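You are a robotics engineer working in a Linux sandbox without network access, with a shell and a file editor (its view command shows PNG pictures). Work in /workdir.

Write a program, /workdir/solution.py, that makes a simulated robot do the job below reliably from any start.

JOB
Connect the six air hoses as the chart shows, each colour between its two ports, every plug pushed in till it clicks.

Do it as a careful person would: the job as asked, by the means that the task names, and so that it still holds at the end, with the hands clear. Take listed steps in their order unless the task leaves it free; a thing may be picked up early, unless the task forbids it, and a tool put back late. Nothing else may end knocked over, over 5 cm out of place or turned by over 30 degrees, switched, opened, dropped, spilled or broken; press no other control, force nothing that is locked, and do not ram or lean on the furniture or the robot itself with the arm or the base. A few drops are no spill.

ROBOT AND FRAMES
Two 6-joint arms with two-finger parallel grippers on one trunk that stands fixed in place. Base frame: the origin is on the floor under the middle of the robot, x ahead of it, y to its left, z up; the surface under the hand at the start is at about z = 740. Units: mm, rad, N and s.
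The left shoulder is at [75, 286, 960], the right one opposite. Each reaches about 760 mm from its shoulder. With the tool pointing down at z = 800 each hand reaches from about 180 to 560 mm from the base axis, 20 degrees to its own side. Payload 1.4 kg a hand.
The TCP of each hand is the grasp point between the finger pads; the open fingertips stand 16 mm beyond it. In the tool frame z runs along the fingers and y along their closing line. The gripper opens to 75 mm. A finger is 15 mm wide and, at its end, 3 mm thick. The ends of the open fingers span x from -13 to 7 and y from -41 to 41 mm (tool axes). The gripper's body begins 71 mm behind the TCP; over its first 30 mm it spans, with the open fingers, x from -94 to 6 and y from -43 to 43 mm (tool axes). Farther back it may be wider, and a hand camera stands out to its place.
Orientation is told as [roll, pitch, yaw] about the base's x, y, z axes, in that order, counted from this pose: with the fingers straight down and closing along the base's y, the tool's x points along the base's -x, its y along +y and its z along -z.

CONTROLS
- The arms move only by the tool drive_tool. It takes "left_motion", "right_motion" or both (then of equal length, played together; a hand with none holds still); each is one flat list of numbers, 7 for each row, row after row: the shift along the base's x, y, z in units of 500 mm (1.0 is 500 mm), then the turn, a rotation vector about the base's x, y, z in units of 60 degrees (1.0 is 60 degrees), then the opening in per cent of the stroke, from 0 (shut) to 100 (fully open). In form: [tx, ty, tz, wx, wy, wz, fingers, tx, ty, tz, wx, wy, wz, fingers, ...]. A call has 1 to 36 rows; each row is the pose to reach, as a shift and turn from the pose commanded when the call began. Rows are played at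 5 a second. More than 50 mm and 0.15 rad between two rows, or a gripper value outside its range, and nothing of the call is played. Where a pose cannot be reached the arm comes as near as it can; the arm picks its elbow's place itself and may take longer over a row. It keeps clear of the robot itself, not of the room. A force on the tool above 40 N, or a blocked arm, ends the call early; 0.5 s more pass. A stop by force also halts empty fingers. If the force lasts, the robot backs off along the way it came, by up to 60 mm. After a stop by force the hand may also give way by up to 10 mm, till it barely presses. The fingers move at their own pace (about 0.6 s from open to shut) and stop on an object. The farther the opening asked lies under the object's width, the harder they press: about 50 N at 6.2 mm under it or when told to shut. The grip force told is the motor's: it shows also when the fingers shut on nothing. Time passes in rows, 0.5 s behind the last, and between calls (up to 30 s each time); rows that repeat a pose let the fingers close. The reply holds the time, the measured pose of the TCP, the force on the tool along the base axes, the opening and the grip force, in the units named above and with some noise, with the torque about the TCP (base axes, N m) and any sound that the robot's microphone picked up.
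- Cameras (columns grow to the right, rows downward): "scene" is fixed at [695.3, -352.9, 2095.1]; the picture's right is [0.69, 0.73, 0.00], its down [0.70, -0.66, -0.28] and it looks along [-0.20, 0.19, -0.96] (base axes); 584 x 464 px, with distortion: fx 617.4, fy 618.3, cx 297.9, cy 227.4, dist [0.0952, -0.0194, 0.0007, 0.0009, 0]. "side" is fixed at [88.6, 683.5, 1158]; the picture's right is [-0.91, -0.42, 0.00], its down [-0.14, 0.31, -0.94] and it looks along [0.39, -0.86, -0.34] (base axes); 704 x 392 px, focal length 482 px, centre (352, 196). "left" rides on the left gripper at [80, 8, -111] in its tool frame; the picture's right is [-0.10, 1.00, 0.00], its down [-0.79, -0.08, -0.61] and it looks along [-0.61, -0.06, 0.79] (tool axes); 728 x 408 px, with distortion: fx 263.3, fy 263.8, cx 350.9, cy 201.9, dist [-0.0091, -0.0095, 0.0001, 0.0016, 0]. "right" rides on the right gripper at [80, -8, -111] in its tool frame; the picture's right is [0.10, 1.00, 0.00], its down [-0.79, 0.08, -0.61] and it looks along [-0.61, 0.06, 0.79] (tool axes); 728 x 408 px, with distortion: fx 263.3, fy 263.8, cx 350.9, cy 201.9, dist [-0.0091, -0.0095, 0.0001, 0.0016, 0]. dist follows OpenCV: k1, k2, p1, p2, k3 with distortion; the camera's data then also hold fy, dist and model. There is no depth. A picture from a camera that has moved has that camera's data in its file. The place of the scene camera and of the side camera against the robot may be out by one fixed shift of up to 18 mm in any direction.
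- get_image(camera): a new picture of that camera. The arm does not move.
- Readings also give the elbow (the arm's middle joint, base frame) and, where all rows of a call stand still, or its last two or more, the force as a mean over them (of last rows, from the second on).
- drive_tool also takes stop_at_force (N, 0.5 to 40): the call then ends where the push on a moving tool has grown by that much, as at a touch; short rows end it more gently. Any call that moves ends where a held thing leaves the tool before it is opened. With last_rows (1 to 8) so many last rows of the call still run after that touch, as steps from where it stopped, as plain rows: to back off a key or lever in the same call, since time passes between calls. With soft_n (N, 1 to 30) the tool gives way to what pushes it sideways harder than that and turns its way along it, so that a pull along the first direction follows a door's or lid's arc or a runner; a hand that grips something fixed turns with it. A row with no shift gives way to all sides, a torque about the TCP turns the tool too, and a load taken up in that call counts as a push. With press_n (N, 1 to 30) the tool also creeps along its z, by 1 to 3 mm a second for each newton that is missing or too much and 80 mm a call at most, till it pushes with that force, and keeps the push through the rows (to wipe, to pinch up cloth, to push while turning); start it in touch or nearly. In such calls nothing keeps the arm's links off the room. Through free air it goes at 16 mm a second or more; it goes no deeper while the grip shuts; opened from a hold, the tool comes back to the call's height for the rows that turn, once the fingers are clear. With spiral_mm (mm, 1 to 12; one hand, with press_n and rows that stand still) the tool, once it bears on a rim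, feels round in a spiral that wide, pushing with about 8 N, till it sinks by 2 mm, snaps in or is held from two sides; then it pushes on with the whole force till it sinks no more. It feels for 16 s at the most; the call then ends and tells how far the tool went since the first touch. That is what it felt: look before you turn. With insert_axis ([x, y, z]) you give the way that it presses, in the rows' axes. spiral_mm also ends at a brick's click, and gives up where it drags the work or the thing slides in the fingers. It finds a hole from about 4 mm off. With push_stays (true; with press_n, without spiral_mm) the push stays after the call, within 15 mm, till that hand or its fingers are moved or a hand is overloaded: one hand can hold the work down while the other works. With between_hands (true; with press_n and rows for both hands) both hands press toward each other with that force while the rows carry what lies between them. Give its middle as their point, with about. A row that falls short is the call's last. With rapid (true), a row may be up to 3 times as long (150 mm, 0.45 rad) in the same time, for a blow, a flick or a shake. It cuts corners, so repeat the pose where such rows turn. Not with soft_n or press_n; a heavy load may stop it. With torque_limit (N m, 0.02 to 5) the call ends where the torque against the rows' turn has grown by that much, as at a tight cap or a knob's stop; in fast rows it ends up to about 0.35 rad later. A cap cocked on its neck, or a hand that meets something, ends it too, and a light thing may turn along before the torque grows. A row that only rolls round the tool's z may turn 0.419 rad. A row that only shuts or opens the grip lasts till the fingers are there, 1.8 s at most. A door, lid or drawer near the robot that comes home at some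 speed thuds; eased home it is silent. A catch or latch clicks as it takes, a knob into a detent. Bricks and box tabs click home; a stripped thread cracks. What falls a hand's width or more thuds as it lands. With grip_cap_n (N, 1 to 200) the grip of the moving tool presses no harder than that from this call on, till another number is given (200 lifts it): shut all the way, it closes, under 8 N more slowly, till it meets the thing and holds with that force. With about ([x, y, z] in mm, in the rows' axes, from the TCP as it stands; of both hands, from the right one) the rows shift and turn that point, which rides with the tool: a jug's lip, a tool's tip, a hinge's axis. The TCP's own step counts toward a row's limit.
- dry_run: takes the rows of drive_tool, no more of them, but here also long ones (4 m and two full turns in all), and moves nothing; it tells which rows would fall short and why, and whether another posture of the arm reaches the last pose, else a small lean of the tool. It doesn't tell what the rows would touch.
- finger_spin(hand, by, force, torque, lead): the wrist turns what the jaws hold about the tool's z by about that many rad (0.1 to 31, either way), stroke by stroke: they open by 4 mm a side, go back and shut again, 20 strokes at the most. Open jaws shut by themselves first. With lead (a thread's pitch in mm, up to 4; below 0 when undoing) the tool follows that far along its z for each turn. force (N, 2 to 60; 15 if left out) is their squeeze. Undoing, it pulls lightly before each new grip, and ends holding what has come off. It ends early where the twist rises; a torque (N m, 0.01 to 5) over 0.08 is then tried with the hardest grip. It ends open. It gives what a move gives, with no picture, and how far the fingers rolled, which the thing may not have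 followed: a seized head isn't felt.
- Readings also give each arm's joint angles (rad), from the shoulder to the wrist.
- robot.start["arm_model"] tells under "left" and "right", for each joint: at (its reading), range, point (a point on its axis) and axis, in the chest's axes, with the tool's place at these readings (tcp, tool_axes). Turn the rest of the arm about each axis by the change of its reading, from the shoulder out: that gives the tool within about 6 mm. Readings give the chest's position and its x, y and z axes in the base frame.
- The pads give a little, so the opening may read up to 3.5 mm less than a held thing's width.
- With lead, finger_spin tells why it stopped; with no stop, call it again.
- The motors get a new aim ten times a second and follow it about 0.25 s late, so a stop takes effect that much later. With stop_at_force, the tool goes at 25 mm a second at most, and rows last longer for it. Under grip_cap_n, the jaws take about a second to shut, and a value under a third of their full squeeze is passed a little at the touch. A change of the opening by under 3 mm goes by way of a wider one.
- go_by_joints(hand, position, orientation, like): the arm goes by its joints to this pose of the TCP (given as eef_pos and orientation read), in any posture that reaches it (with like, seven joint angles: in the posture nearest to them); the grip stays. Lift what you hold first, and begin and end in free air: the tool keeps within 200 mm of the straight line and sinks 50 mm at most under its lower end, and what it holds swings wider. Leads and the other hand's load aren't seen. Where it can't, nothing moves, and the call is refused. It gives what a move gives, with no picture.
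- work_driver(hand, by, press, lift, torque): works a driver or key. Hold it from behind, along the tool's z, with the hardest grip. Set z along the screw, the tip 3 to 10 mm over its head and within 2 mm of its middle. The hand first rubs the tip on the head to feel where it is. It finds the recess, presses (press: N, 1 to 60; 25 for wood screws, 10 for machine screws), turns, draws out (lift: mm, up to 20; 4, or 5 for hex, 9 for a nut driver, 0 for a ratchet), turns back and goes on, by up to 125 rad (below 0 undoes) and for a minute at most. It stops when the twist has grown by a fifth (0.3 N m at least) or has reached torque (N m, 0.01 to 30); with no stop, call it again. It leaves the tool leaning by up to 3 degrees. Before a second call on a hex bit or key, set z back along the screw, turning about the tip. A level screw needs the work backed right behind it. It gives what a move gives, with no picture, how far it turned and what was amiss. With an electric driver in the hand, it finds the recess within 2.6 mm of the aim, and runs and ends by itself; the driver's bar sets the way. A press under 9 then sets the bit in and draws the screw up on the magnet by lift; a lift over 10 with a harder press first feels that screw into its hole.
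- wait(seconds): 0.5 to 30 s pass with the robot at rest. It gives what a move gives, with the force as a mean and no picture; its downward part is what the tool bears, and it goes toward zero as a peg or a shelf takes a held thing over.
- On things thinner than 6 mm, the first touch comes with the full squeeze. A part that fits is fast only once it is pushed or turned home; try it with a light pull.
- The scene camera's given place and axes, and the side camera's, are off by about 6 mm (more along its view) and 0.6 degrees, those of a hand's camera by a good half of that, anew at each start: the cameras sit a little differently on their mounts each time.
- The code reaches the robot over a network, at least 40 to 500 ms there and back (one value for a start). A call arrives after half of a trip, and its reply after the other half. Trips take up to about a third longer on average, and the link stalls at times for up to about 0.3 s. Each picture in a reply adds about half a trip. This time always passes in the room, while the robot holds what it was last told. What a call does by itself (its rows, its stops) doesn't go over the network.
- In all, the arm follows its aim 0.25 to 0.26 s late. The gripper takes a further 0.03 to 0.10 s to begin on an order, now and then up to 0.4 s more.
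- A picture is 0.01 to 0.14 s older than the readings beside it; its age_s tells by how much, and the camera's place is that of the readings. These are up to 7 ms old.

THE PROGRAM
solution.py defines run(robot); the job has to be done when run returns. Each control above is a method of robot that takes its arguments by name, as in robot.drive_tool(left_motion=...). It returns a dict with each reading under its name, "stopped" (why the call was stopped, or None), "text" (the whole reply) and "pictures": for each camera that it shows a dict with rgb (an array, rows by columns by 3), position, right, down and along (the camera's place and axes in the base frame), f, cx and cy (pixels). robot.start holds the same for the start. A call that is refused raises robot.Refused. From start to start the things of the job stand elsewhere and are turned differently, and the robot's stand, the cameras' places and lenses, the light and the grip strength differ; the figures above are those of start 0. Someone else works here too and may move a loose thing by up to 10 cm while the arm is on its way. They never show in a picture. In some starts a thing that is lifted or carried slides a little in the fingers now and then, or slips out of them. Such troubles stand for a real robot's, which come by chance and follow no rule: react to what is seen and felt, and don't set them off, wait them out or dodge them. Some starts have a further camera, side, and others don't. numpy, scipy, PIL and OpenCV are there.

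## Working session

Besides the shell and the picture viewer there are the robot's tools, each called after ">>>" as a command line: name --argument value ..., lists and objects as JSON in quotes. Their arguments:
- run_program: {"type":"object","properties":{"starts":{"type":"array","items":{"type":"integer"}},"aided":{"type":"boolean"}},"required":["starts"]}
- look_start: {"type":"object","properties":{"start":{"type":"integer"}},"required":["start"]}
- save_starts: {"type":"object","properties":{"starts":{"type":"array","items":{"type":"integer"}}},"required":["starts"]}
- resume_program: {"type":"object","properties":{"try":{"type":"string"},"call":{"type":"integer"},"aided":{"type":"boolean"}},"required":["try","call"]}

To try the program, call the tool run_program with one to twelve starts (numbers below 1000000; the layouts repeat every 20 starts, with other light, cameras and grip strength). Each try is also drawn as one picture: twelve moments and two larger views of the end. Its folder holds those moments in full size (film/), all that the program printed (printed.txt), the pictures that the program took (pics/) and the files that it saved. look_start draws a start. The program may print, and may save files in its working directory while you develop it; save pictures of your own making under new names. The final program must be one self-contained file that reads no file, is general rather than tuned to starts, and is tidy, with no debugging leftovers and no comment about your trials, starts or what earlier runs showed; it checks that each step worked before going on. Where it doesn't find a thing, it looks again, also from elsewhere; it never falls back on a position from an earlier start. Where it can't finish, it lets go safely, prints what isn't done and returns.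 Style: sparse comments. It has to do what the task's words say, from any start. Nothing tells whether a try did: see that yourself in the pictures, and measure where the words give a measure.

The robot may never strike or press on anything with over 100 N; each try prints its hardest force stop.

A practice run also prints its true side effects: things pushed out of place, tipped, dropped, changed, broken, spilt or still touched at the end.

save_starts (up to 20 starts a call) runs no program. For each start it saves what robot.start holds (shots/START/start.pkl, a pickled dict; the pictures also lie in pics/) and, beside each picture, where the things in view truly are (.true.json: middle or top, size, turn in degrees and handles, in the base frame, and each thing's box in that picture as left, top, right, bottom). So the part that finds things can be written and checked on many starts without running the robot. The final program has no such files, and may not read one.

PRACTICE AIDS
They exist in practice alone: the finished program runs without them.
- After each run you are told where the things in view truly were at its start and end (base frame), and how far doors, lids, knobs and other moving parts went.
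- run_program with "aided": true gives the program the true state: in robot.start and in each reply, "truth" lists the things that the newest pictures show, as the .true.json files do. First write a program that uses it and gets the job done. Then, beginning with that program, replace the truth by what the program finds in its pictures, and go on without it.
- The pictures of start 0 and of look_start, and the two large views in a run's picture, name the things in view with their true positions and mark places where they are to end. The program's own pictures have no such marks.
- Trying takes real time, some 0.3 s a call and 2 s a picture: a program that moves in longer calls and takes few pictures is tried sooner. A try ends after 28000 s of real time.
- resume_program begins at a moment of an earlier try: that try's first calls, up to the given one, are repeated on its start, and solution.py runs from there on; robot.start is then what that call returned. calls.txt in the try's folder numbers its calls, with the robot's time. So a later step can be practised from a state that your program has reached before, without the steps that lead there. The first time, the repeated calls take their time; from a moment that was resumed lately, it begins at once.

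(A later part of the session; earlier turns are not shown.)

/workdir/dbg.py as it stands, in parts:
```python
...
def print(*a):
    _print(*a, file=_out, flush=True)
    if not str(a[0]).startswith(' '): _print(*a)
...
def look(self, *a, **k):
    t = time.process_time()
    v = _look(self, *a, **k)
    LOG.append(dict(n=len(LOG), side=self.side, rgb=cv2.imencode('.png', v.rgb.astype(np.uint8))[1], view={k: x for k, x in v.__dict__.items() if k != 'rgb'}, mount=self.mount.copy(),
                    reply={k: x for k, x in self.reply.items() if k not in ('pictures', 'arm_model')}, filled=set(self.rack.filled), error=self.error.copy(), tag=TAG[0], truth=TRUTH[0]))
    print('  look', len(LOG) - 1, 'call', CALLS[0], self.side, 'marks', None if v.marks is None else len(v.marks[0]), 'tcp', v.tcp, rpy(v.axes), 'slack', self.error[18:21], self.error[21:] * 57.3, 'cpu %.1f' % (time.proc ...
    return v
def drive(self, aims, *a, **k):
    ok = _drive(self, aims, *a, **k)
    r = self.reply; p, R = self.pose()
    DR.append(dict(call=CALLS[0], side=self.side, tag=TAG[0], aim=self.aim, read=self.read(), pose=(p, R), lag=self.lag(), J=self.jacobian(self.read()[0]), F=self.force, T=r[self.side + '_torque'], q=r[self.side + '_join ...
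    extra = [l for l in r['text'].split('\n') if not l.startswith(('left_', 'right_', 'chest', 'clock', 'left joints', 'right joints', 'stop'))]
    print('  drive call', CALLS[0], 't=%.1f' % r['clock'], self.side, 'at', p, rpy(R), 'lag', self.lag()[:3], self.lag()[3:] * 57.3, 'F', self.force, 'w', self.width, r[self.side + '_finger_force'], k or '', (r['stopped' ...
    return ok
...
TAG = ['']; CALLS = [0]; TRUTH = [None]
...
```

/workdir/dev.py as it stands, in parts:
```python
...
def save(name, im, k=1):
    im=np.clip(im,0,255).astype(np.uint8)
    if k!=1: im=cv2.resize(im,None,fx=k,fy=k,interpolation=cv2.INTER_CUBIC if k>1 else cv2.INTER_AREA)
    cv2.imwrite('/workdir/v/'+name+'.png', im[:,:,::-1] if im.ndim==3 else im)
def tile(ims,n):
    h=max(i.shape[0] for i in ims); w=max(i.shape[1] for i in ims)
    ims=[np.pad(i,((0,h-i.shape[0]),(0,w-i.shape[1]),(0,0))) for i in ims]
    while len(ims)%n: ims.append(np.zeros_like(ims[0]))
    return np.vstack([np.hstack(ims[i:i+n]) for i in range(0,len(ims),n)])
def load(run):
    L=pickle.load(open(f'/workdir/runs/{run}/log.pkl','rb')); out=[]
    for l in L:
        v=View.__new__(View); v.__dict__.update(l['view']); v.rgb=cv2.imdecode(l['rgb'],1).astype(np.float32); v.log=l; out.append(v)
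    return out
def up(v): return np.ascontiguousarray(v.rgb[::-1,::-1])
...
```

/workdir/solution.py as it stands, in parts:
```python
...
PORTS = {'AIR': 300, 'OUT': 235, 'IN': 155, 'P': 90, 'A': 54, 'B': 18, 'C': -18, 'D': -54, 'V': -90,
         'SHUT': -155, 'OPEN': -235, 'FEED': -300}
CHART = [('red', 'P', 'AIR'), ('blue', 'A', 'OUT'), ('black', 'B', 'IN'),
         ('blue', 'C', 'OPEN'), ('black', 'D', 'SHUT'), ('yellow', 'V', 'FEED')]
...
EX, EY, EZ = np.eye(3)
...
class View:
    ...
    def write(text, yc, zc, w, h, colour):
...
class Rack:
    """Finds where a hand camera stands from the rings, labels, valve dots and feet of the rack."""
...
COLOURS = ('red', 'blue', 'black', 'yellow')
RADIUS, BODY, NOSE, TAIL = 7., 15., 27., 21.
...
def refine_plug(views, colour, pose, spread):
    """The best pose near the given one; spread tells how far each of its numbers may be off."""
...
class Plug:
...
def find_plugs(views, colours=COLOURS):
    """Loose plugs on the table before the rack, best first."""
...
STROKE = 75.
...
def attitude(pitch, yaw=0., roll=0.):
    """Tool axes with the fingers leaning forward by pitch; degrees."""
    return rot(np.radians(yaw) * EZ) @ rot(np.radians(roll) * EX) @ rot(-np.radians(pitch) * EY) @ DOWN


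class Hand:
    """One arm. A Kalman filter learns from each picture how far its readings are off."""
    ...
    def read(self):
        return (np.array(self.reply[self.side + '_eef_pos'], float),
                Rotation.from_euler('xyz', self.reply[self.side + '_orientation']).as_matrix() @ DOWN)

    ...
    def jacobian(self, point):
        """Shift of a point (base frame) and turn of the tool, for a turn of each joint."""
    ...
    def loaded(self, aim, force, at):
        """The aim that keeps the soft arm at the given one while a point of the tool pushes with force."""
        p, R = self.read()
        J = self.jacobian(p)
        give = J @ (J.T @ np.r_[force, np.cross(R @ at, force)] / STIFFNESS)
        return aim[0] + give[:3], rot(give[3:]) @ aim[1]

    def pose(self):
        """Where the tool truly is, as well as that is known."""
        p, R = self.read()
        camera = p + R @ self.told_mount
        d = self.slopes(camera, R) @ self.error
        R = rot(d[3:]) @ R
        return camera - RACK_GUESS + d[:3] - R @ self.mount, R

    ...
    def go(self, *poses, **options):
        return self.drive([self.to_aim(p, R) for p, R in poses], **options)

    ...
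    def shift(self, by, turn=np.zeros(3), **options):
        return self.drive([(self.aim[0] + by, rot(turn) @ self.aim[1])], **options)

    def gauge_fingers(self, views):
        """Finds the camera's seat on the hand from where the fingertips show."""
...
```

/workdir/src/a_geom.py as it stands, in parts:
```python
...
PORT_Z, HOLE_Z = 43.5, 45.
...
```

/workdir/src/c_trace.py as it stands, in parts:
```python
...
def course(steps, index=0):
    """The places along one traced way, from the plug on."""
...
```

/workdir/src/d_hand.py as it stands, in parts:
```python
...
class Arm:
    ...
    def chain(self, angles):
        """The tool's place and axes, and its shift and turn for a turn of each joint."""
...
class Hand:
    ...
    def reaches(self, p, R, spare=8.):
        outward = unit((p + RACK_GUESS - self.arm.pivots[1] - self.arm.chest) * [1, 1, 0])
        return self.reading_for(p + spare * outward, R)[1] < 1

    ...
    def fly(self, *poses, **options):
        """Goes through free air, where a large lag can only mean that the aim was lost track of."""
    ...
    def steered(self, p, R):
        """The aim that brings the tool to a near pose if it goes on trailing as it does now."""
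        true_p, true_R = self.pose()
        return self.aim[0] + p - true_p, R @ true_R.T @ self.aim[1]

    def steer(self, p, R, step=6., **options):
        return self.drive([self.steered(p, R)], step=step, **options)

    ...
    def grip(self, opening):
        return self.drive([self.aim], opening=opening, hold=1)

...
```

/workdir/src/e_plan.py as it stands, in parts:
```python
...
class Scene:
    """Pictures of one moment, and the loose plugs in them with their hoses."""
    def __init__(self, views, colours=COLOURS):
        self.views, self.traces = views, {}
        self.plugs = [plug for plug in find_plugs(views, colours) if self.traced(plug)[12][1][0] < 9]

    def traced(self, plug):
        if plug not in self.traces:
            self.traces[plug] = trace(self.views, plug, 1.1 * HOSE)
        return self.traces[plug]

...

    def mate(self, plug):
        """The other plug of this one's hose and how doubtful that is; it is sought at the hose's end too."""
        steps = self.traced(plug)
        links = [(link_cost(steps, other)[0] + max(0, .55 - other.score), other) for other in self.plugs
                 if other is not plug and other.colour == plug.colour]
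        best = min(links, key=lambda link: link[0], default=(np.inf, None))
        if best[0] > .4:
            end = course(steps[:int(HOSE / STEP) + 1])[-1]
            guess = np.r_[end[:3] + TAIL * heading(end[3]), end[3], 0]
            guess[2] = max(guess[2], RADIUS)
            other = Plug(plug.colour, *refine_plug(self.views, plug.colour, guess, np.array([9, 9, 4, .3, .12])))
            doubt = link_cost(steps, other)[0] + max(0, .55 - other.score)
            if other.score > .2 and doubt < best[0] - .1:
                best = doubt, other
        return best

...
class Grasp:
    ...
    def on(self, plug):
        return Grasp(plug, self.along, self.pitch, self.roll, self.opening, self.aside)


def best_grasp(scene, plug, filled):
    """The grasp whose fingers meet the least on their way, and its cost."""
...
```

```bash
cd /workdir && python - <<'E'
s=open('/workdir/src/e_plan.py').read()
s=s.replace('''        self.plugs = [plug for plug in find_plugs(views, colours) if self.traced(plug)[12][1][0] < 9]
''','''        self.plugs = []
        for plug in find_plugs(views, colours):
            on_a_hose = plug.score < .55 and any(
                other.colour == plug.colour and np.linalg.norm(self.way(other, 100)[:, :3] - plug.p, axis=1).min() < 8
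                for other in self.plugs)
            if plug.score > .42 and not on_a_hose and self.traced(plug)[12][1][0] < 9:
                self.plugs.append(plug)
''')
s=s.replace('''    def mate(self, plug):''','''    def is_left(self, plug):
        """Whether the plug is the left one of its hose, laid as a plain U that opens to the rack."""
        yaws = course(self.traced(plug)[:int(.75 * HOSE / STEP)])[:, 3]
        return yaws[-1] > yaws[0]

    def mate(self, plug):''')
open('/workdir/src/e_plan.py','w').write(s)
E
cat > src/f_job.py <<'E'


HELD = 12.4


def seated(colour, port):
    return Plug(colour, [-BODY - .5, PORTS[port], HOLE_Z, 0, -.045], 1.)


class Job:
    def __init__(self, robot):
        self.rack = Rack()
        self.hands = [Hand(robot, side, self.rack) for side in ('left', 'right')]
        self.hand = None
        self.places = {line: (PORTS[line[1]] + PORTS[line[2]]) / 2 for line in CHART}
        self.troubles = {line: 0 for line in CHART}

    def park(self, hand):
        p, R = hand.read()
        aims = [(p + [-30, 0, 890 - p[2]], R)] if p[2] < 880 else []
        hand.drive(aims + [(np.array([330, 350. * hand.sign, 1000]), attitude(0))], step=48)

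    def use(self, hand):
        if self.hand not in (None, hand):
            self.park(self.hand)
        self.hand = hand
        return hand

    def by_side(self, y):
        """The hands, the nearer to this place first; the working hand is favoured."""
        y = y - self.hands[0].error[1]
        return sorted(self.hands, key=lambda hand: -hand.sign * y - 45 * (hand is self.hand))

    def prepare(self, hand):
        """Finds the rack with this hand's camera, and the fingertips in its picture."""
        self.use(hand)
        for x, y, z, pitch in ((380, 120, 900, 18), (350, 40, 910, 20), (380, 200, 900, 18), (400, 80, 930, 10)):
            hand.drive([(np.array([x, y * hand.sign, z], float), attitude(pitch))], opening=0)
            if hand.look().placed:
                break
        else:
            return False
        views = []
        for x, y, z in ((-150, 330, 150), (-110, 400, 140), (-190, 250, 160), (-170, 150, 170), (-140, 380, 190)):
            hand.fly((np.array([x, y * hand.sign, z], float), attitude(0)), opening=STROKE)
            views.append(hand.look())
            hand.grip(35)
            views.append(hand.look())
            if hand.gauge_fingers(views):
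                break
        print(' fingers', len(views), hand.mount, hand.told_mount)  # dbg
        return True

    def views_about(self, y, x=-215., z=175.):
        hand = self.use(self.by_side(y)[0])
        places = sorted((y + 80, y - 80), key=lambda place: abs(place - hand.pose()[0][1]))
        views = []
        for place in places:
            hand.fly((np.array([x, place, z]), attitude(0)), opening=0, step=48)
            views.append(hand.look())
        return views

    def locate_hoses(self, views):
        scene = Scene(views)
        for colour in COLOURS:
            ys = sorted((plug.p[1] for plug in scene.plugs if plug.colour == colour), reverse=True)
            lines = [line for line in CHART if line[0] == colour]
            if len(ys) >= 2 * len(lines) - 1:
                self.places[lines[-1]], self.places[lines[0]] = np.mean(ys[-2:]), np.mean(ys[:2])
        print(' places', list(self.places.values()))  # dbg

    def free_ports(self, line):
        return sorted((port for port in line[1:] if port not in self.rack.filled), key=PORTS.get)

    def options(self, scene, line):
        """The loose plugs in the scene that may go to a port of this line, each with its port."""
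        colour, ports = line[0], self.free_ports(line)
        twin = next((other for other in CHART if other[0] == colour and other is not line), None)
        twin_ports = self.free_ports(twin) if twin else []
        loose = [plug for plug in scene.plugs if plug.colour == colour]
        if len(ports) == 1:
            doubt, plug = scene.mate(seated(colour, next(port for port in line[1:] if port not in ports)))
            print(' mate', doubt, plug and plug.pose, plug and plug.score)  # dbg
            if doubt < .5:
                return [(plug, ports[0])]
            return [(plug, ports[0]) for plug in loose[:1] if not twin_ports]
        if len(twin_ports) == 1:
            taken = scene.mate(seated(colour, next(port for port in twin[1:] if port not in twin_ports)))
            loose = [plug for plug in loose if taken[0] < .5 and plug is not taken[1]]
        elif twin_ports:
            loose = [plug for plug in loose if abs(plug.p[1] - self.places[line]) < abs(plug.p[1] - self.places[twin])]
        return [(plug, ports[int(scene.is_left(plug))]) for plug in loose]

    def seek(self, line):
        """Looks where the hose was last, then from elsewhere; gives the scene and the options in it."""
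        y = self.places[line]
        for y, x in ((y, -215), (y + 40, -170), (y - 60, -260), (240, -215), (0, -215), (-240, -215)):
            TAG[0] = 'survey'  # dbg
            scene = Scene(self.views_about(np.clip(y, -290, 290), x), [line[0]])
            options = self.options(scene, line)
            if options:
                return scene, options
        return None, []

    def hand_for(self, grasp, port):
        goal = np.array([-22., PORTS[port], 55]), attitude(grasp.pitch)
        for hand in self.by_side((grasp.p[1] + 2 * PORTS[port]) / 3):
            if hand.reaches(grasp.p, grasp.R) and hand.reaches(*goal, spare=25):
                return hand

    def pick(self, hand, grasp):
        """Grips the plug; gives the place of its nose in the tool frame, or None."""
        TAG[0] = 'pick'  # dbg
        plug = grasp.plug
        hand.fly((grasp.p + [-10, 0, 95], grasp.R), (grasp.p + 52 * EZ, grasp.R), opening=grasp.opening)
        view = hand.look()
        plug = Plug(plug.colour, *refine_plug([view], plug.colour, plug.pose - [0, 0, 0, 0, .045],
                                              np.array([2, 2, .8, .08, .03])))
        print(' hover', plug.pose, plug.score)  # dbg
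        if plug.score < min(.35, grasp.plug.score - .15):
            return None
        grasp = grasp.on(plug)
        hand.go((grasp.p + 15 * EZ, grasp.R), step=15)
        hand.look()
        if not hand.steer(grasp.p, grasp.R):
            return None
        short = hand.pose()[0] - grasp.p
        print(' short', short)  # dbg
        if short[2] > 1:
            hand.shift(-min(short[2], 3) * EZ)
        hand.grip(0)
        hand.look()  # dbg
        if abs(hand.width - HELD) > 1:
            print(' bad width', hand.width)  # dbg
            hand.grip(grasp.opening)
            return None
        p, R = hand.pose()
        return R.T @ (plug.at(NOSE) - p) * [1, 0, 1]

    def holds(self, hand):
        return abs(hand.width - HELD) < 1.2

    def insert(self, hand, port, nose, pitch):
        """Carries the held plug to the port and pushes it in till it snaps."""
        TAG[0] = 'insert ' + port  # dbg
        R = attitude(pitch)
        hole = np.array([0, PORTS[port], HOLE_Z])

        def at(x, y=0., z=0.):
            return hole + [x, y, z] - R @ nose, R

        def pressing(aim, depth, force):
            return hand.loaded((aim[0] + depth * EX, aim[1]), force * EX, nose)

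        p0, R0 = hand.pose()
        back = min(p0[0] - 8, -75) - p0[0]
        way = [(p0 + [back, 0, 10], R0), (np.r_[p0[0] + back, p0[1], 85], R0), at(-35, 0, 28), at(-24), at(-15)]
        if not hand.go(*way, step=25) or not self.holds(hand):
            return False
        hand.snapped = False
        for y, z in ((0, 0), (0, 2.2), (0, -2.2), (2.2, 0), (-2.2, 0)):
            hand.look()
            hand.steer(*at(-8, y, z), step=4)
            hand.steer(*at(-3, y, z), step=3)
            hand.look()
            p, Q = hand.pose(); print(' nose at', p + Q @ nose - hole)  # dbg
            aim = hand.steered(*at(0, y, z))
            hand.drive([pressing(aim, 2, 1), pressing(aim, 8, 10)], step=4)
            p, Q = hand.pose()
            print(' entered', p + Q @ nose - hole)  # dbg
            if (p + Q @ nose)[0] > 6:
                for force in (23, 29, 34):
                    if hand.snapped or not hand.drive([pressing(aim, 12, force)], step=5):
                        break
                p, Q = hand.pose(); print(' pushed', p + Q @ nose - hole, force, hand.snapped)  # dbg
            if hand.snapped:
                hand.drive([pressing(aim, 12, 0)], step=15)
                return True
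            hand.go(at(0, y, z), at(-20, y, z), at(-14), step=12)
            if not self.holds(hand):
                break
        return False

    def let_go(self, hand):
        hand.grip(23)
        p, R = hand.pose()
        hand.go((p - 45 * R[:, 2], R), (np.r_[min(p[0] - 40, -90), p[1], 140], R), step=30)

    def lay_down(self, hand):
        p, R = hand.pose()
        x = min(p[0], -110)
        hand.go((np.r_[x, p[1], max(p[2], 70)], R), (np.r_[x, p[1], 26], R), step=20)

    def advance(self, line):
        """Tries to connect one more plug of the line's hose."""
        scene, options = self.seek(line)
        plans = []
        for plug, port in options:
            for grasp in best_grasp(scene, plug, self.rack.filled)[:6]:
                hand = self.hand_for(grasp, port)
                if hand:
                    plans.append((grasp.cost + abs(plug.p[1] - PORTS[port]) / 60 - 4 * plug.score, grasp, port, hand))
                    print(' plan', line, port, hand.side, 'plug', plug.pose, 'score %.2f cost %.1f met %.1f hit %.1f' % (plug.score, grasp.cost, grasp.met, grasp.hit), grasp.along, grasp.pitch, grasp.roll, grasp.opening, grasp.aside)  # dbg
                    break
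        if not plans:
            return False
        _, grasp, port, hand = min(plans, key=lambda plan: plan[0])
        if grasp.cost > 6 and len(self.free_ports(line)) == 2 and not self.troubles[line]:
            return False
        self.use(hand)
        nose = self.pick(hand, grasp)
        if nose is not None:
            print(' nose', nose)  # dbg
            if self.insert(hand, port, nose, grasp.pitch):
                self.rack.filled.add(port)
                others = [plug.p[1] for plug, _ in options if plug is not grasp.plug] or [PORTS[port]]
                self.places[line] = (np.clip(others[0], PORTS[port] - 150, PORTS[port] + 150) * 2 + PORTS[port]) / 3
            elif self.holds(hand):
                self.lay_down(hand)
        self.let_go(hand)
        print('R', port, hand.side[0], 'cost %.1f' % grasp.cost, 'picked' if nose is not None else 'MISSED', 'in' if port in self.rack.filled else 'FAILED', 't=%.0f' % hand.reply['clock'])  # dbg
        return port in self.rack.filled

    def work(self):
        for hand in self.hands[::-1]:
            self.park(hand)
        views = []
        for hand in self.hands[::-1]:
            if not self.prepare(hand):
                return
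            views += self.views_about(160 * hand.sign)
        self.locate_hoses(views)
        order = [CHART[k] for k in ORDER]
        while True:
            lines = [line for line in order if self.free_ports(line) and self.troubles[line] < 3]
            if not lines:
                break
            line = min(lines, key=lambda line: self.troubles[line] - 2.5 * (len(self.free_ports(line)) == 1))
            if not self.advance(line):
                self.troubles[line] += 1
        for y in (-160, 160):  # dbg
            self.views_about(y)  # dbg


ORDER = (0, 1, 2, 5, 3, 4)


def run(robot):
    job = Job(robot)
    job.work()
    job.park(job.hand)
    for colour, *ports in CHART:
        for port in ports:
            if port not in job.rack.filled:
                print('Not done: no %s plug is in port %s.' % (colour, port))
E
python - <<'E'
d=open('/workdir/dbg.py').read()
d=d.replace("J=self.jacobian(self.read()[0])","J=self.arm.chain(self.angles)[2]")
d=d.replace("if k != 'rgb'}","if k not in ('rgb', 'maps', 'free')}")
d=d.replace("cv2.imencode('.png', v.rgb.astype(np.uint8))[1]","cv2.imencode('.png', v.rgb.astype(np.uint8))[1]")
d=d.replace("None if v.marks is None else len(v.marks[0])","None if v.marks is None else len(v.marks[0])")
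open('/workdir/dbg.py','w').write(d)
E
cat src/*.py dbg.py > solution.py; python -c "
import ast;ast.parse(open('solution.py').read())"
cat > m15.py <<'E'
from dev import *
class R: pass
r=R(); r.start=pickle.load(open('shots/0/start.pkl','rb'))
for side in ('left','right'):
    h=Hand(r,side,None); t=time.time()
    print(side,h.arm.chain(h.angles)[0]-h.read()[0])
    for x in (-40,0,40):
        print([ (y,int(h.reaches(np.array([x,y*1.,55]),attitude(24),25))) for y in range(-450,451,50)])
    for yaw in range(-180,181,30): print(yaw,[int(h.reaches(np.array([x,y*1.,16]),attitude(24,yaw))) for x in (-200,-80) for y in range(-400,401,100)])
    print(time.time()-t)
E
python m15.py
```

```text
left [ 0.24 -0.47 -0.2 ]
[(-450, 0), (-400, 0), (-350, 0), (-300, 0), (-250, 0), (-200, 0), (-150, 0), (-100, 0), (-50, 1), (0, 1), (50, 1), (100, 1), (150, 1), (200, 1), (250, 1), (300, 1), (350, 1), (400, 1), (450, 1)]
[(-450, 0), (-400, 0), (-350, 0), (-300, 0), (-250, 0), (-200, 0), (-150, 0), (-100, 0), (-50, 0), (0, 1), (50, 1), (100, 1), (150, 1), (200, 1), (250, 1), (300, 1), (350, 1), (400, 1), (450, 1)]
[(-450, 0), (-400, 0), (-350, 0), (-300, 0), (-250, 0), (-200, 0), (-150, 0), (-100, 0), (-50, 0), (0, 0), (50, 0), (100, 1), (150, 1), (200, 1), (250, 1), (300, 1), (350, 1), (400, 1), (450, 1)]
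-180 [0, 0, 0, 0, 0, 0, 0, 0, 0, 0, 0, 0, 0, 0, 0, 0, 0, 0]
-150 [0, 0, 0, 1, 1, 0, 0, 0, 0, 0, 0, 0, 0, 0, 0, 0, 0, 0]
-120 [0, 0, 0, 1, 1, 1, 1, 0, 0, 0, 0, 0, 0, 1, 1, 1, 0, 0]
-90 [0, 0, 1, 1, 1, 1, 1, 1, 0, 0, 0, 0, 1, 1, 1, 1, 1, 1]
-60 [0, 0, 1, 1, 1, 1, 1, 1, 1, 0, 0, 0, 1, 1, 1, 1, 1, 1]
-30 [0, 0, 1, 1, 1, 1, 1, 1, 1, 0, 0, 0, 1, 1, 1, 1, 1, 1]
0 [0, 0, 0, 1, 1, 1, 1, 1, 1, 0, 0, 0, 1, 1, 1, 1, 1, 1]
30 [0, 0, 0, 1, 1, 1, 1, 1, 1, 0, 0, 0, 0, 1, 1, 1, 1, 1]
60 [0, 0, 0, 0, 1, 1, 1, 1, 1, 0, 0, 0, 0, 1, 1, 1, 1, 1]
90 [0, 0, 0, 0, 0, 0, 0, 1, 1, 0, 0, 0, 0, 0, 0, 1, 1, 1]
120 [0, 0, 0, 0, 0, 0, 0, 0, 1, 0, 0, 0, 0, 0, 0, 0, 0, 1]
150 [0, 0, 0, 0, 0, 0, 0, 0, 0, 0, 0, 0, 0, 0, 0, 0, 0, 0]
180 [0, 0, 0, 0, 0, 0, 0, 0, 0, 0, 0, 0, 0, 0, 0, 0, 0, 0]
1.216395378112793
right [ 0.1  -0.35  0.04]
[(-450, 1), (-400, 1), (-350, 1), (-300, 1), (-250, 1), (-200, 1), (-150, 1), (-100, 1), (-50, 1), (0, 1), (50, 1), (100, 0), (150, 0), (200, 0), (250, 0), (300, 0), (350, 0), (400, 0), (450, 0)]
[(-450, 1), (-400, 1), (-350, 1), (-300, 1), (-250, 1), (-200, 1), (-150, 1), (-100, 1), (-50, 1), (0, 1), (50, 0), (100, 0), (150, 0), (200, 0), (250, 0), (300, 0), (350, 0), (400, 0), (450, 0)]
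[(-450, 1), (-400, 1), (-350, 1), (-300, 1), (-250, 1), (-200, 1), (-150, 1), (-100, 1), (-50, 0), (0, 0), (50, 0), (100, 0), (150, 0), (200, 0), (250, 0), (300, 0), (350, 0), (400, 0), (450, 0)]
-180 [0, 0, 0, 0, 0, 0, 0, 0, 0, 0, 0, 0, 0, 0, 0, 0, 0, 0]
-150 [0, 0, 0, 0, 0, 0, 0, 0, 0, 0, 0, 0, 0, 0, 0, 0, 0, 0]
-120 [1, 0, 0, 0, 0, 0, 0, 0, 0, 1, 0, 0, 0, 0, 0, 0, 0, 0]
-90 [1, 1, 0, 0, 0, 0, 0, 0, 0, 1, 1, 1, 0, 0, 0, 0, 0, 0]
-60 [1, 1, 1, 1, 1, 0, 0, 0, 0, 1, 1, 1, 1, 1, 0, 0, 0, 0]
-30 [1, 1, 1, 1, 1, 1, 0, 0, 0, 1, 1, 1, 1, 1, 0, 0, 0, 0]
0 [1, 1, 1, 1, 1, 1, 0, 0, 0, 1, 1, 1, 1, 1, 1, 0, 0, 0]
30 [1, 1, 1, 1, 1, 1, 1, 0, 0, 1, 1, 1, 1, 1, 1, 0, 0, 0]
60 [1, 1, 1, 1, 1, 1, 1, 0, 0, 1, 1, 1, 1, 1, 1, 0, 0, 0]
90 [0, 1, 1, 1, 1, 1, 1, 0, 0, 1, 1, 1, 1, 1, 1, 0, 0, 0]
120 [0, 0, 1, 1, 1, 1, 0, 0, 0, 0, 0, 1, 1, 1, 0, 0, 0, 0]
150 [0, 0, 0, 0, 1, 1, 0, 0, 0, 0, 0, 0, 0, 0, 0, 0, 0, 0]
180 [0, 0, 0, 0, 0, 0, 0, 0, 0, 0, 0, 0, 0, 0, 0, 0, 0, 0]
1.206998586654663
```

```bash
cd /workdir && cat > m15.py <<'E'
from dev import *
class R: pass
r=R(); r.start=pickle.load(open('shots/0/start.pkl','rb'))
h=Hand(r,'left',None)
for X in (545,560):
  for pitch in (24,30):
    print(X,pitch,[(y,max([s for s in range(-30,60,5) if h.reaches(np.array([X-22-525,y*1.,55]),attitude(pitch),s)]+[-99])) for y in (-54,-36,-18,0,18,36)])
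E
python m15.py; python - <<'E'
import json,glob
for n in range(20):
    T=json.load(open(glob.glob(f'/workdir/shots/{n}/pics/*scene.true.json')[0]))
    T=T['things'] if isinstance(T,dict) else T
    print(n,[(t['name'],t.get('centre') or t.get('middle')) for t in T if 'hose' not in t['name']])
E
```

```text
545 24 [(-54, -5), (-36, 5), (-18, 15), (0, 25), (18, 35), (36, 45)]
545 30 [(-54, 15), (-36, 25), (-18, 35), (0, 50), (18, 55), (36, 55)]
560 24 [(-54, -20), (-36, -5), (-18, 5), (0, 15), (18, 25), (36, 35)]
560 30 [(-54, 0), (-36, 15), (-18, 25), (0, 35), (18, 45), (36, 55)]
0 []
1 []
2 []
3 []
4 []
5 []
6 []
7 []
8 []
9 []
10 []
11 []
12 []
13 []
14 []
15 []
16 []
17 []
18 []
19 []
```

```bash
cd /workdir && python - <<'E'
s=open('/workdir/src/f_job.py').read()
s=s.replace("spare=25","spare=14").replace("best_grasp(scene, plug, self.rack.filled)[:6]","best_grasp(scene, plug, self.rack.filled)[:24]")
open('/workdir/src/f_job.py','w').write(s)
E
cat src/*.py dbg.py > solution.py
```

```text
(no output)
```

>>> run_program --starts '[4,1,5,9,14,0]' --aided true

```text
start 4: the program ran to its end; ended at 397 s after 295 calls; force stops 0; side effects: none; picture: runs/006_start4/film.png
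truly, at the start (base frame, mm): red air hose middle [334.0, 248.0, 744.0]; red hose plug middle [444.0, 226.0, 747.0], turned -83.0 degrees; red hose plug middle [436.0, 295.0, 747.0], turned -83.0 degrees; blue air hose middle [337.0, 127.0, 744.0]; blue hose plug middle [444.0, 96.0, 747.0], turned -88.0 degrees; blue hose plug middle [442.0, 166.0, 747.0], turned -88.0 degrees; black air hose middle [306.0, -6.0, 744.0]; black hose plug middle [415.0, -32.0, 747.0], turned -86.0 degrees; black hose plug middle [410.0, 37.0, 747.0], turned -86.0 degrees; blue air hose middle [342.0, -115.0, 744.0]; blue hose plug middle [451.0, -87.0, 747.0], turned -94.0 degrees; blue hose plug middle [447.0, -156.0, 747.0], turned -94.0 degrees; black air hose middle [297.0, -203.0, 744.0]; black hose plug middle [409.0, -196.0, 747.0], turned -105.0 degrees; black hose plug middle [391.0, -264.0, 747.0], turned -105.0 degrees; yellow air hose middle [333.0, -332.0, 744.0]
truly, at the end (base frame, mm): red air hose middle [390.0, 134.0, 776.0]; red hose plug middle [484.0, 40.0, 785.0], turned -90.0 degrees; red hose plug middle [484.0, 249.0, 785.0], turned -86.0 degrees; blue air hose middle [388.0, 110.0, 773.0]; blue hose plug middle [484.0, 5.0, 785.0], turned -93.0 degrees; blue hose plug middle [484.0, 185.0, 785.0], turned -90.0 degrees; black air hose middle [382.0, 37.0, 766.0]; black hose plug middle [484.0, -32.0, 785.0], turned -90.0 degrees; black hose plug middle [484.0, 105.0, 785.0], turned -90.0 degrees; blue air hose middle [407.0, -171.0, 781.0]; blue hose plug middle [484.0, -69.0, 785.0], turned -88.0 degrees; blue hose plug middle [481.0, -284.0, 785.0], turned -93.0 degrees; black air hose middle [384.0, -173.0, 766.0]; black hose plug middle [484.0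, -105.0, 785.0], turned -87.0 degrees; black hose plug middle [484.0, -205.0, 785.0], turned -89.0 degrees; yellow air hose middle [392.0, -230.0, 779.0]
R AIR l cost 0.0 picked in t=58
R P l cost 3.9 picked in t=86
R OUT l cost 0.0 picked in t=114
R A l cost 2.0 picked in t=142
R B r cost 2.0 picked in t=173
R IN l cost 0.5 picked in t=205
R FEED r cost 0.0 picked in t=234
R V r cost 3.6 picked in t=263
R C r cost 0.0 picked in t=290
R OPEN r cost 18.1 picked in t=319
R D r cost 2.0 picked in t=348
R SHUT r cost 65.4 picked in t=385

start 1: the program ran to its end; ended at 718 s after 441 calls; force stops 5, the hardest at 58 N; side effects: none; picture: runs/006_start1/film.png
truly, at the start (base frame, mm): red air hose middle [393.0, 273.0, 744.0]; red hose plug middle [497.0, 231.0, 747.0], turned -94.0 degrees; red hose plug middle [502.0, 301.0, 747.0], turned -94.0 degrees; blue air hose middle [304.0, 109.0, 744.0]; blue hose plug middle [415.0, 89.0, 747.0], turned -82.0 degrees; blue hose plug middle [405.0, 159.0, 747.0], turned -82.0 degrees; black air hose middle [348.0, -68.0, 744.0]; black hose plug middle [455.0, -82.0, 747.0], turned -80.0 degrees; black hose plug middle [453.0, -38.0, 747.0], turned -91.0 degrees; blue air hose middle [400.0, -24.0, 749.0]; blue hose plug middle [488.0, -72.0, 747.0], turned 74.0 degrees; blue hose plug middle [461.0, -106.0, 759.0], turned 26.0 degrees; black air hose middle [344.0, -232.0, 746.0]; black hose plug middle [439.0, -174.0, 747.0], turned -76.0 degrees; black hose plug middle [454.0, -228.0, 748.0], turned -71.0 degrees; yellow air hose middle [409.0, -284.0, 750.0]
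truly, at the end (base frame, mm): red air hose middle [439.0, 147.0, 772.0]; red hose plug middle [534.0, 41.0, 785.0], turned -93.0 degrees; red hose plug middle [534.0, 250.0, 785.0], turned -89.0 degrees; blue air hose middle [435.0, 93.0, 769.0]; blue hose plug middle [534.0, 5.0, 785.0], turned -92.0 degrees; blue hose plug middle [533.0, 185.0, 785.0], turned -90.0 degrees; black air hose middle [431.0, 38.0, 774.0]; black hose plug middle [534.0, -32.0, 785.0], turned -91.0 degrees; black hose plug middle [534.0, 105.0, 785.0], turned -90.0 degrees; blue air hose middle [463.0, -173.0, 786.0]; blue hose plug middle [534.0, -284.0, 785.0], turned 87.0 degrees; blue hose plug middle [533.0, -69.0, 784.0], turned 93.0 degrees; black air hose middle [414.0, -179.0, 755.0]; black hose plug middle [492.0, -89.0, 747.0], turned -62.0 degrees; black hose plug middle [534.0, -205.0, 785.0], turned -90.0 degrees; yellow air hose middle [418.0, -242.0, 757.0]
R AIR l cost 0.6 picked in t=71
R P l cost 3.3 picked in t=106
R FEED r cost 3.7 picked in t=175
R V r cost 43.9 MISSED FAILED t=198
R V r cost 47.2 MISSED FAILED t=215
R V r cost 7.9 picked FAILED t=242
R OPEN r cost 5.7 picked in t=277
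R C r cost 1.1 picked in t=315
R D r cost 0.0 picked FAILED t=422
R A l cost 7.4 picked in t=461
R OUT l cost 1.8 picked in t=496
R IN l cost 3.5 picked in t=536
R B l cost 6.7 picked in t=571
R SHUT r cost 0.0 picked in t=606
R D r cost 40.4 MISSED FAILED t=618
R D r cost 42.3 picked FAILED t=703
Not done: no black plug is in port D.
Not done: no yellow plug is in port V.

start 5: the program ran to its end; ended at 418 s after 346 calls; force stops 0; side effects: none; picture: runs/006_start5/film.png
truly, at the start (base frame, mm): red air hose middle [362.0, 365.0, 744.0]; red hose plug middle [464.0, 319.0, 747.0], turned -96.0 degrees; red hose plug middle [471.0, 389.0, 747.0], turned -96.0 degrees; blue air hose middle [309.0, 222.0, 744.0]; blue hose plug middle [421.0, 213.0, 747.0], turned -76.0 degrees; blue hose plug middle [404.0, 281.0, 747.0], turned -76.0 degrees; black air hose middle [324.0, 101.0, 744.0]; black hose plug middle [431.0, 69.0, 747.0], turned -89.0 degrees; black hose plug middle [429.0, 139.0, 747.0], turned -89.0 degrees; blue air hose middle [335.0, -37.0, 744.0]; blue hose plug middle [431.0, 17.0, 747.0], turned -76.0 degrees; blue hose plug middle [448.0, -51.0, 747.0], turned -76.0 degrees; black air hose middle [283.0, -160.0, 744.0]; black hose plug middle [363.0, -80.0, 747.0], turned -63.0 degrees; black hose plug middle [394.0, -142.0, 747.0], turned -63.0 degrees; yellow air hose middle [359.0, -275.0, 744.0]
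truly, at the end (base frame, mm): red air hose middle [442.0, 230.0, 780.0]; red hose plug middle [534.0, 139.0, 785.0], turned -87.0 degrees; red hose plug middle [534.0, 349.0, 785.0], turned -87.0 degrees; blue air hose middle [436.0, 203.0, 772.0]; blue hose plug middle [534.0, 105.0, 785.0], turned -93.0 degrees; blue hose plug middle [534.0, 285.0, 785.0], turned -89.0 degrees; black air hose middle [432.0, 136.0, 767.0]; black hose plug middle [534.0, 68.0, 785.0], turned -90.0 degrees; black hose plug middle [534.0, 205.0, 785.0], turned -90.0 degrees; blue air hose middle [454.0, -69.0, 773.0]; blue hose plug middle [534.0, 31.0, 785.0], turned -88.0 degrees; blue hose plug middle [533.0, -184.0, 784.0], turned -92.0 degrees; black air hose middle [429.0, -54.0, 770.0]; black hose plug middle [534.0, -4.0, 785.0], turned -90.0 degrees; black hose plug middle [534.0, -105.0, 785.0], turned -90.0 degrees; yellow air hose middle [438.0, -146.0, 776.0]
R AIR l cost 0.5 picked in t=53
R P l cost 0.0 picked in t=78
R B l cost 0.2 picked in t=107
R IN l cost 2.0 picked in t=136
R FEED r cost 0.0 picked in t=162
R V r cost 0.0 picked in t=187
R C l cost 1.1 picked in t=215
R OPEN r cost 13.3 picked in t=243
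R D r cost 3.2 picked in t=268
R SHUT r cost 14.0 picked FAILED t=328
R SHUT r cost 16.1 picked in t=354
R A l cost 8.0 picked in t=382
R OUT l cost 16.8 picked in t=407

start 9: the program ran to its end; ended at 524 s after 374 calls; force stops 3, the hardest at 44 N; side effects: none; picture: runs/006_start9/film.png
truly, at the start (base frame, mm): red air hose middle [272.0, 281.0, 744.0]; red hose plug middle [364.0, 218.0, 747.0], turned -106.0 degrees; red hose plug middle [383.0, 285.0, 747.0], turned -106.0 degrees; blue air hose middle [296.0, 172.0, 744.0]; blue hose plug middle [379.0, 97.0, 747.0], turned -114.0 degrees; blue hose plug middle [408.0, 160.0, 747.0], turned -114.0 degrees; black air hose middle [306.0, -40.0, 744.0]; black hose plug middle [417.0, -25.0, 747.0], turned -65.0 degrees; black hose plug middle [386.0, 37.0, 747.0], turned -64.0 degrees; blue air hose middle [301.0, -136.0, 744.0]; blue hose plug middle [400.0, -81.0, 747.0], turned -79.0 degrees; blue hose plug middle [412.0, -150.0, 747.0], turned -80.0 degrees; black air hose middle [271.0, -248.0, 744.0]; black hose plug middle [374.0, -203.0, 747.0], turned -84.0 degrees; black hose plug middle [381.0, -273.0, 747.0], turned -84.0 degrees; yellow air hose middle [298.0, -399.0, 744.0]
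truly, at the end (base frame, mm): red air hose middle [371.0, 228.0, 759.0]; red hose plug middle [468.0, 180.0, 747.0], turned -96.0 degrees; red hose plug middle [484.0, 250.0, 785.0], turned -91.0 degrees; blue air hose middle [390.0, 127.0, 763.0]; blue hose plug middle [505.0, 79.0, 748.0], turned -96.0 degrees; blue hose plug middle [484.0, 185.0, 785.0], turned -90.0 degrees; black air hose middle [382.0, 38.0, 765.0]; black hose plug middle [484.0, -32.0, 785.0], turned -90.0 degrees; black hose plug middle [484.0, 105.0, 785.0], turned -90.0 degrees; blue air hose middle [391.0, -175.0, 771.0]; blue hose plug middle [484.0, -68.0, 785.0], turned -89.0 degrees; blue hose plug middle [484.0, -285.0, 785.0], turned -91.0 degrees; black air hose middle [380.0, -157.0, 768.0]; black hose plug middle [484.0, -104.0, 785.0], turned -89.0 degrees; black hose plug middle [484.0, -205.0, 785.0], turned -90.0 degrees; yellow air hose middle [389.0, -246.0, 775.0]
R AIR l cost 0.0 picked FAILED t=104
R A l cost 0.3 picked in t=147
R OUT l cost 0.0 picked in t=188
R B r cost 0.7 picked in t=221
R IN l cost 37.7 picked FAILED t=243
R IN l cost 0.0 picked in t=275
R FEED r cost 0.0 picked in t=306
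R V r cost 2.3 picked in t=336
R C r cost 1.3 picked in t=364
R OPEN r cost 15.4 picked in t=393
R SHUT r cost 3.7 picked in t=425
R D r cost 20.4 picked in t=458
R AIR l cost 4.7 picked in t=488
R P l cost 46.4 MISSED FAILED t=499
R P l cost 49.4 MISSED FAILED t=510
Not done: no red plug is in port P.

start 14: the program ran to its end; ended at 565 s after 402 calls; force stops 1, the hardest at 40 N; side effects: none; picture: runs/006_start14/film.png
truly, at the start (base frame, mm): red air hose middle [308.0, 344.0, 749.0]; red hose plug middle [416.0, 362.0, 748.0], turned -61.0 degrees; red hose plug middle [392.0, 418.0, 747.0], turned -66.0 degrees; blue air hose middle [314.0, 321.0, 744.0]; blue hose plug middle [382.0, 233.0, 747.0], turned -122.0 degrees; blue hose plug middle [428.0, 297.0, 747.0], turned -119.0 degrees; black air hose middle [332.0, 116.0, 744.0]; black hose plug middle [442.0, 111.0, 747.0], turned -74.0 degrees; black hose plug middle [427.0, 176.0, 747.0], turned -76.0 degrees; blue air hose middle [301.0, 11.0, 746.0]; blue hose plug middle [404.0, 16.0, 747.0], turned 103.0 degrees; blue hose plug middle [397.0, -19.0, 749.0], turned 61.0 degrees; black air hose middle [321.0, -138.0, 749.0]; black hose plug middle [383.0, -44.0, 748.0], turned -54.0 degrees; black hose plug middle [435.0, -110.0, 747.0], turned -59.0 degrees; yellow air hose middle [338.0, -132.0, 744.0]
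truly, at the end (base frame, mm): red air hose middle [407.0, 313.0, 779.0]; red hose plug middle [513.0, 223.0, 803.0], turned -112.0 degrees; red hose plug middle [483.0, 399.0, 785.0], turned -88.0 degrees; blue air hose middle [357.0, 313.0, 757.0]; blue hose plug middle [415.0, 206.0, 747.0], turned -130.0 degrees; blue hose plug middle [484.0, 335.0, 785.0], turned -90.0 degrees; black air hose middle [381.0, 186.0, 770.0]; black hose plug middle [484.0, 118.0, 785.0], turned -90.0 degrees; black hose plug middle [484.0, 255.0, 785.0], turned -89.0 degrees; blue air hose middle [354.0, -94.0, 765.0]; blue hose plug middle [484.0, -135.0, 785.0], turned 89.0 degrees; blue hose plug middle [401.0, 32.0, 748.0], turned 142.0 degrees; black air hose middle [365.0, -42.0, 755.0]; black hose plug middle [446.0, 31.0, 747.0], turned -70.0 degrees; black hose plug middle [484.0, -55.0, 784.0], turned -90.0 degrees; yellow air hose middle [395.0, -125.0, 756.0]
R AIR l cost 0.0 picked in t=62
R P l cost 0.0 picked in t=91
R OUT l cost 0.0 picked in t=120
R A l cost 35.1 MISSED FAILED t=135
R A l cost 33.0 MISSED FAILED t=151
R A l cost 34.2 MISSED FAILED t=167
R B l cost 0.0 picked in t=196
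R IN l cost 60.1 picked in t=234
R FEED r cost 0.0 picked in t=264
R V r cost 2.4 picked in t=293
R OPEN r cost 2.5 picked in t=322
R C l cost 14.8 picked FAILED t=398
R C l cost 48.6 MISSED FAILED t=422
R C l cost 38.2 picked FAILED t=447
R SHUT r cost 4.0 picked in t=510
R D l cost 17.9 MISSED FAILED t=532
R D l cost 61.1 picked FAILED t=550
Not done: no blue plug is in port A.
Not done: no blue plug is in port C.
Not done: no black plug is in port D.

start 0: the program ran to its end; ended at 504 s after 356 calls; force stops 0; side effects: none; picture: runs/006_start0/film.png
truly, at the start (base frame, mm): red air hose middle [322.0, 211.0, 744.0]; red hose plug middle [418.0, 152.0, 747.0], turned -104.0 degrees; red hose plug middle [434.0, 220.0, 747.0], turned -104.0 degrees; blue air hose middle [301.0, 8.0, 745.0]; blue hose plug middle [398.0, -40.0, 759.0], turned -95.0 degrees; blue hose plug middle [415.0, 42.0, 747.0], turned -89.0 degrees; black air hose middle [391.0, -68.0, 749.0]; black hose plug middle [484.0, -34.0, 749.0], turned 96.0 degrees; black hose plug middle [471.0, -1.0, 747.0], turned 141.0 degrees; blue air hose middle [359.0, -74.0, 747.0]; blue hose plug middle [463.0, -109.0, 747.0], turned -127.0 degrees; blue hose plug middle [432.0, -156.0, 747.0], turned -120.0 degrees; black air hose middle [293.0, -281.0, 744.0]; black hose plug middle [393.0, -232.0, 747.0], turned -80.0 degrees; black hose plug middle [402.0, -285.0, 747.0], turned -75.0 degrees; yellow air hose middle [282.0, -355.0, 745.0]
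truly, at the end (base frame, mm): red air hose middle [428.0, 139.0, 756.0]; red hose plug middle [523.0, 44.0, 747.0], turned -117.0 degrees; red hose plug middle [532.0, 199.0, 785.0], turned -88.0 degrees; blue air hose middle [416.0, -223.0, 776.0]; blue hose plug middle [432.0, -71.0, 748.0], turned 151.0 degrees; blue hose plug middle [531.0, -334.0, 784.0], turned -91.0 degrees; black air hose middle [434.0, -99.0, 764.0]; black hose plug middle [533.0, -82.0, 784.0], turned 89.0 degrees; black hose plug middle [484.0, -20.0, 751.0], turned 165.0 degrees; blue air hose middle [429.0, -148.0, 761.0]; blue hose plug middle [534.0, -118.0, 785.0], turned -90.0 degrees; blue hose plug middle [527.0, -211.0, 748.0], turned -104.0 degrees; black air hose middle [429.0, -213.0, 781.0]; black hose plug middle [534.0, -154.0, 785.0], turned -90.0 degrees; black hose plug middle [534.0, -255.0, 786.0], turned -90.0 degrees; yellow air hose middle [439.0, -295.0, 772.0]
R AIR l cost 0.0 picked in t=62
R P l cost 0.0 picked in t=91
R B r cost 4.0 picked in t=147
R IN l cost 24.9 MISSED FAILED t=177
R IN l cost 20.5 MISSED FAILED t=202
R IN r cost 0.9 MISSED FAILED t=237
R V r cost 1.6 picked in t=268
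R FEED r cost 0.0 picked in t=299
R C r cost 0.0 picked in t=330
R OPEN r cost 0.1 picked in t=363
R D r cost 1.0 picked in t=392
R SHUT r cost 9.7 MISSED FAILED t=410
R SHUT r cost 15.5 MISSED FAILED t=429
R SHUT r cost 19.0 picked in t=460
R OUT l cost 84.2 MISSED FAILED t=482
Not done: no blue plug is in port A.
Not done: no blue plug is in port OUT.
Not done: no black plug is in port IN.
```

```bash
cd /workdir; grep -n "heard\|stopped in\|lost" runs/006_start14/debug.txt | cut -c1-330 | sed 's/lag.*F \[/F [/' ; grep -h "fingers" runs/006*/debug.txt
```

```text
51:  drive call 41 t=57.4 left at [-18.  297.9  56.1] [ -0.8 -24.4  -0.2] F [-22.7  -1.    0.4] w 12.5 59.5 {'step': 5}  ['heard: snap']
81:  drive call 62 t=86.6 left at [-19.5  91.5  56.3] [  0.9 -23.8  -0.3] F [-21.7   1.3   7.5] w 12.5 60.2 {'step': 5}  ['heard: snap']
110:  drive call 83 t=115.3 left at [-17.8 234.   56.7] [ -0.4 -23.6  -0.1] F [-14.8   0.6   5.4] w 12.5 60.2 {'step': 5}  ['heard: snap']
191:  drive call 140 t=191.2 left at [-19.6  20.3  55.3] [  0.9 -23.9  -0.3] F [-17.7  -1.3   5.3] w 12.5 60.0 {'step': 5}  ['heard: snap']
219:  drive call 160 t=218.7 left at [-48.3 159.3  47.3] [  1.9 -28.   -1.2] F [ 0.6  1.2 -0.2] w 12.5 59.9 {'step': 4} stopped in row 5 (left hand): the force on the tool passed its limit at 40 N (the readings ['heard: pop']
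229:  drive call 167 t=229.8 left at [-23.2 156.8  55.9] [  0.6 -28.9  -0. ] F [-18.    1.3  10.8] w 12.5 60.2 {'step': 5}  ['heard: snap']
260:  drive call 189 t=259.5 right at [ -19.2 -301.9   56.6] [ -0.6 -23.5   0.2] F [-20.7  -0.4   4.4] w 12.5 59.9 {'step': 5}  ['heard: snap']
290:  drive call 210 t=288.0 right at [-18.4 -94.   57.5] [ -0.8 -24.    0.1] F [-12.8   5.    5.9] w 12.5 60.3 {'step': 5}  ['heard: snap']
320:  drive call 231 t=317.2 right at [ -17.8 -237.1   57.1] [ -0.9 -24.    0.3] F [-18.1  -0.5   2. ] w 12.5 60.3 {'step': 5}  ['heard: snap']
432:  drive call 314 t=444.3 left at [-88.5 -48.9  81.5] [-12.5 -25.4  39.5] F [ 1.6 -1.   0.6] w 0.0 42.0 {'step': 25} stopped in row 8 (left hand): the held thing left the tool; the commanded pose is now the  
494:  drive call 357 t=505.4 right at [ -27.4 -157.5   57.1] [ -1.4 -29.2   0.6] F [-18.4   1.5   9.1] w 12.5 60.2 {'step': 5}  ['heard: snap']
535:  drive call 386 t=543.9 left at [-63.6 -82.7  22.3] [ 17.1 -30.4   6.5] F [-4.4 -0.8 13.3] w 21.0 0.5   ['heard: pop']
539:  drive call 389 t=547.1 left at [-74.  -78.3  44.6] [ 19.2 -31.2   5. ] F [ 0.5 -0.1  0.6] w 0.0 46.0 {'step': 25} stopped in row 4 (left hand): the held thing left the tool; the commanded pose is now the  
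 fingers 2 [  79.1   -6.5 -108.6] [  81.5   -7.7 -109.7]
 fingers 2 [  81.2    8.  -107.5] [  82.2    8.3 -111.8]
 fingers 2 [  79.4   -8.9 -107.1] [  79.3   -7.5 -110. ]
 fingers 2 [  78.2    8.3 -109.9] [  79.     7.7 -111.7]
 fingers 2 [  75.5   -5.2 -106.5] [  79.3   -8.  -110.1]
 fingers 2 [  81.5   10.1 -112.6] [  79.2    6.8 -111.6]
 fingers 2 [  81.7   -8.7 -111.9] [  79.7   -7.4 -110.2]
 fingers 2 [  81.8    6.9 -111.9] [  79.2    8.4 -111.5]
 fingers 2 [  75.3   -8.7 -112.5] [  79.7   -8.1 -109.5]
 fingers 2 [  81.4    7.3 -110.5] [  78.8    6.8 -111.2]
 fingers 2 [  78.3  -11.9 -109.9] [  79.2   -7.4 -110.2]
 fingers 2 [  81.7    8.2 -118.6] [  78.8    8.1 -111.8]
```

```bash
cd /workdir && cat > sv.py <<'E'
from dev import *
run=sys.argv[1]; V=load(run)
sel=sys.argv[2]
if sel=='s': idx=[i for i,v in enumerate(V) if v.log['tag']=='survey' and V[i-1].log['tag']!='survey']+[len(V)-3,len(V)-2]
else: idx=[int(a) for a in sel.split(',')]
idx=idx[int(sys.argv[3]):int(sys.argv[4])] if len(sys.argv)>4 else idx
ims=[]
for i in idx:
    v=V[i]; im=up(v); im=np.clip(im*165/np.percentile(im,85),0,255).astype(np.uint8)[70:, 104:624].copy()
    cv2.putText(im,'%d t=%.0f %s'%(i,v.log['reply']['clock'],v.log['tag']),(4,14),0,.5,(0,255,0),1); ims.append(im)
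save('a',tile(ims,3))
E
python sv.py 006_start14 s 0 12
```

```text
(no output)
```

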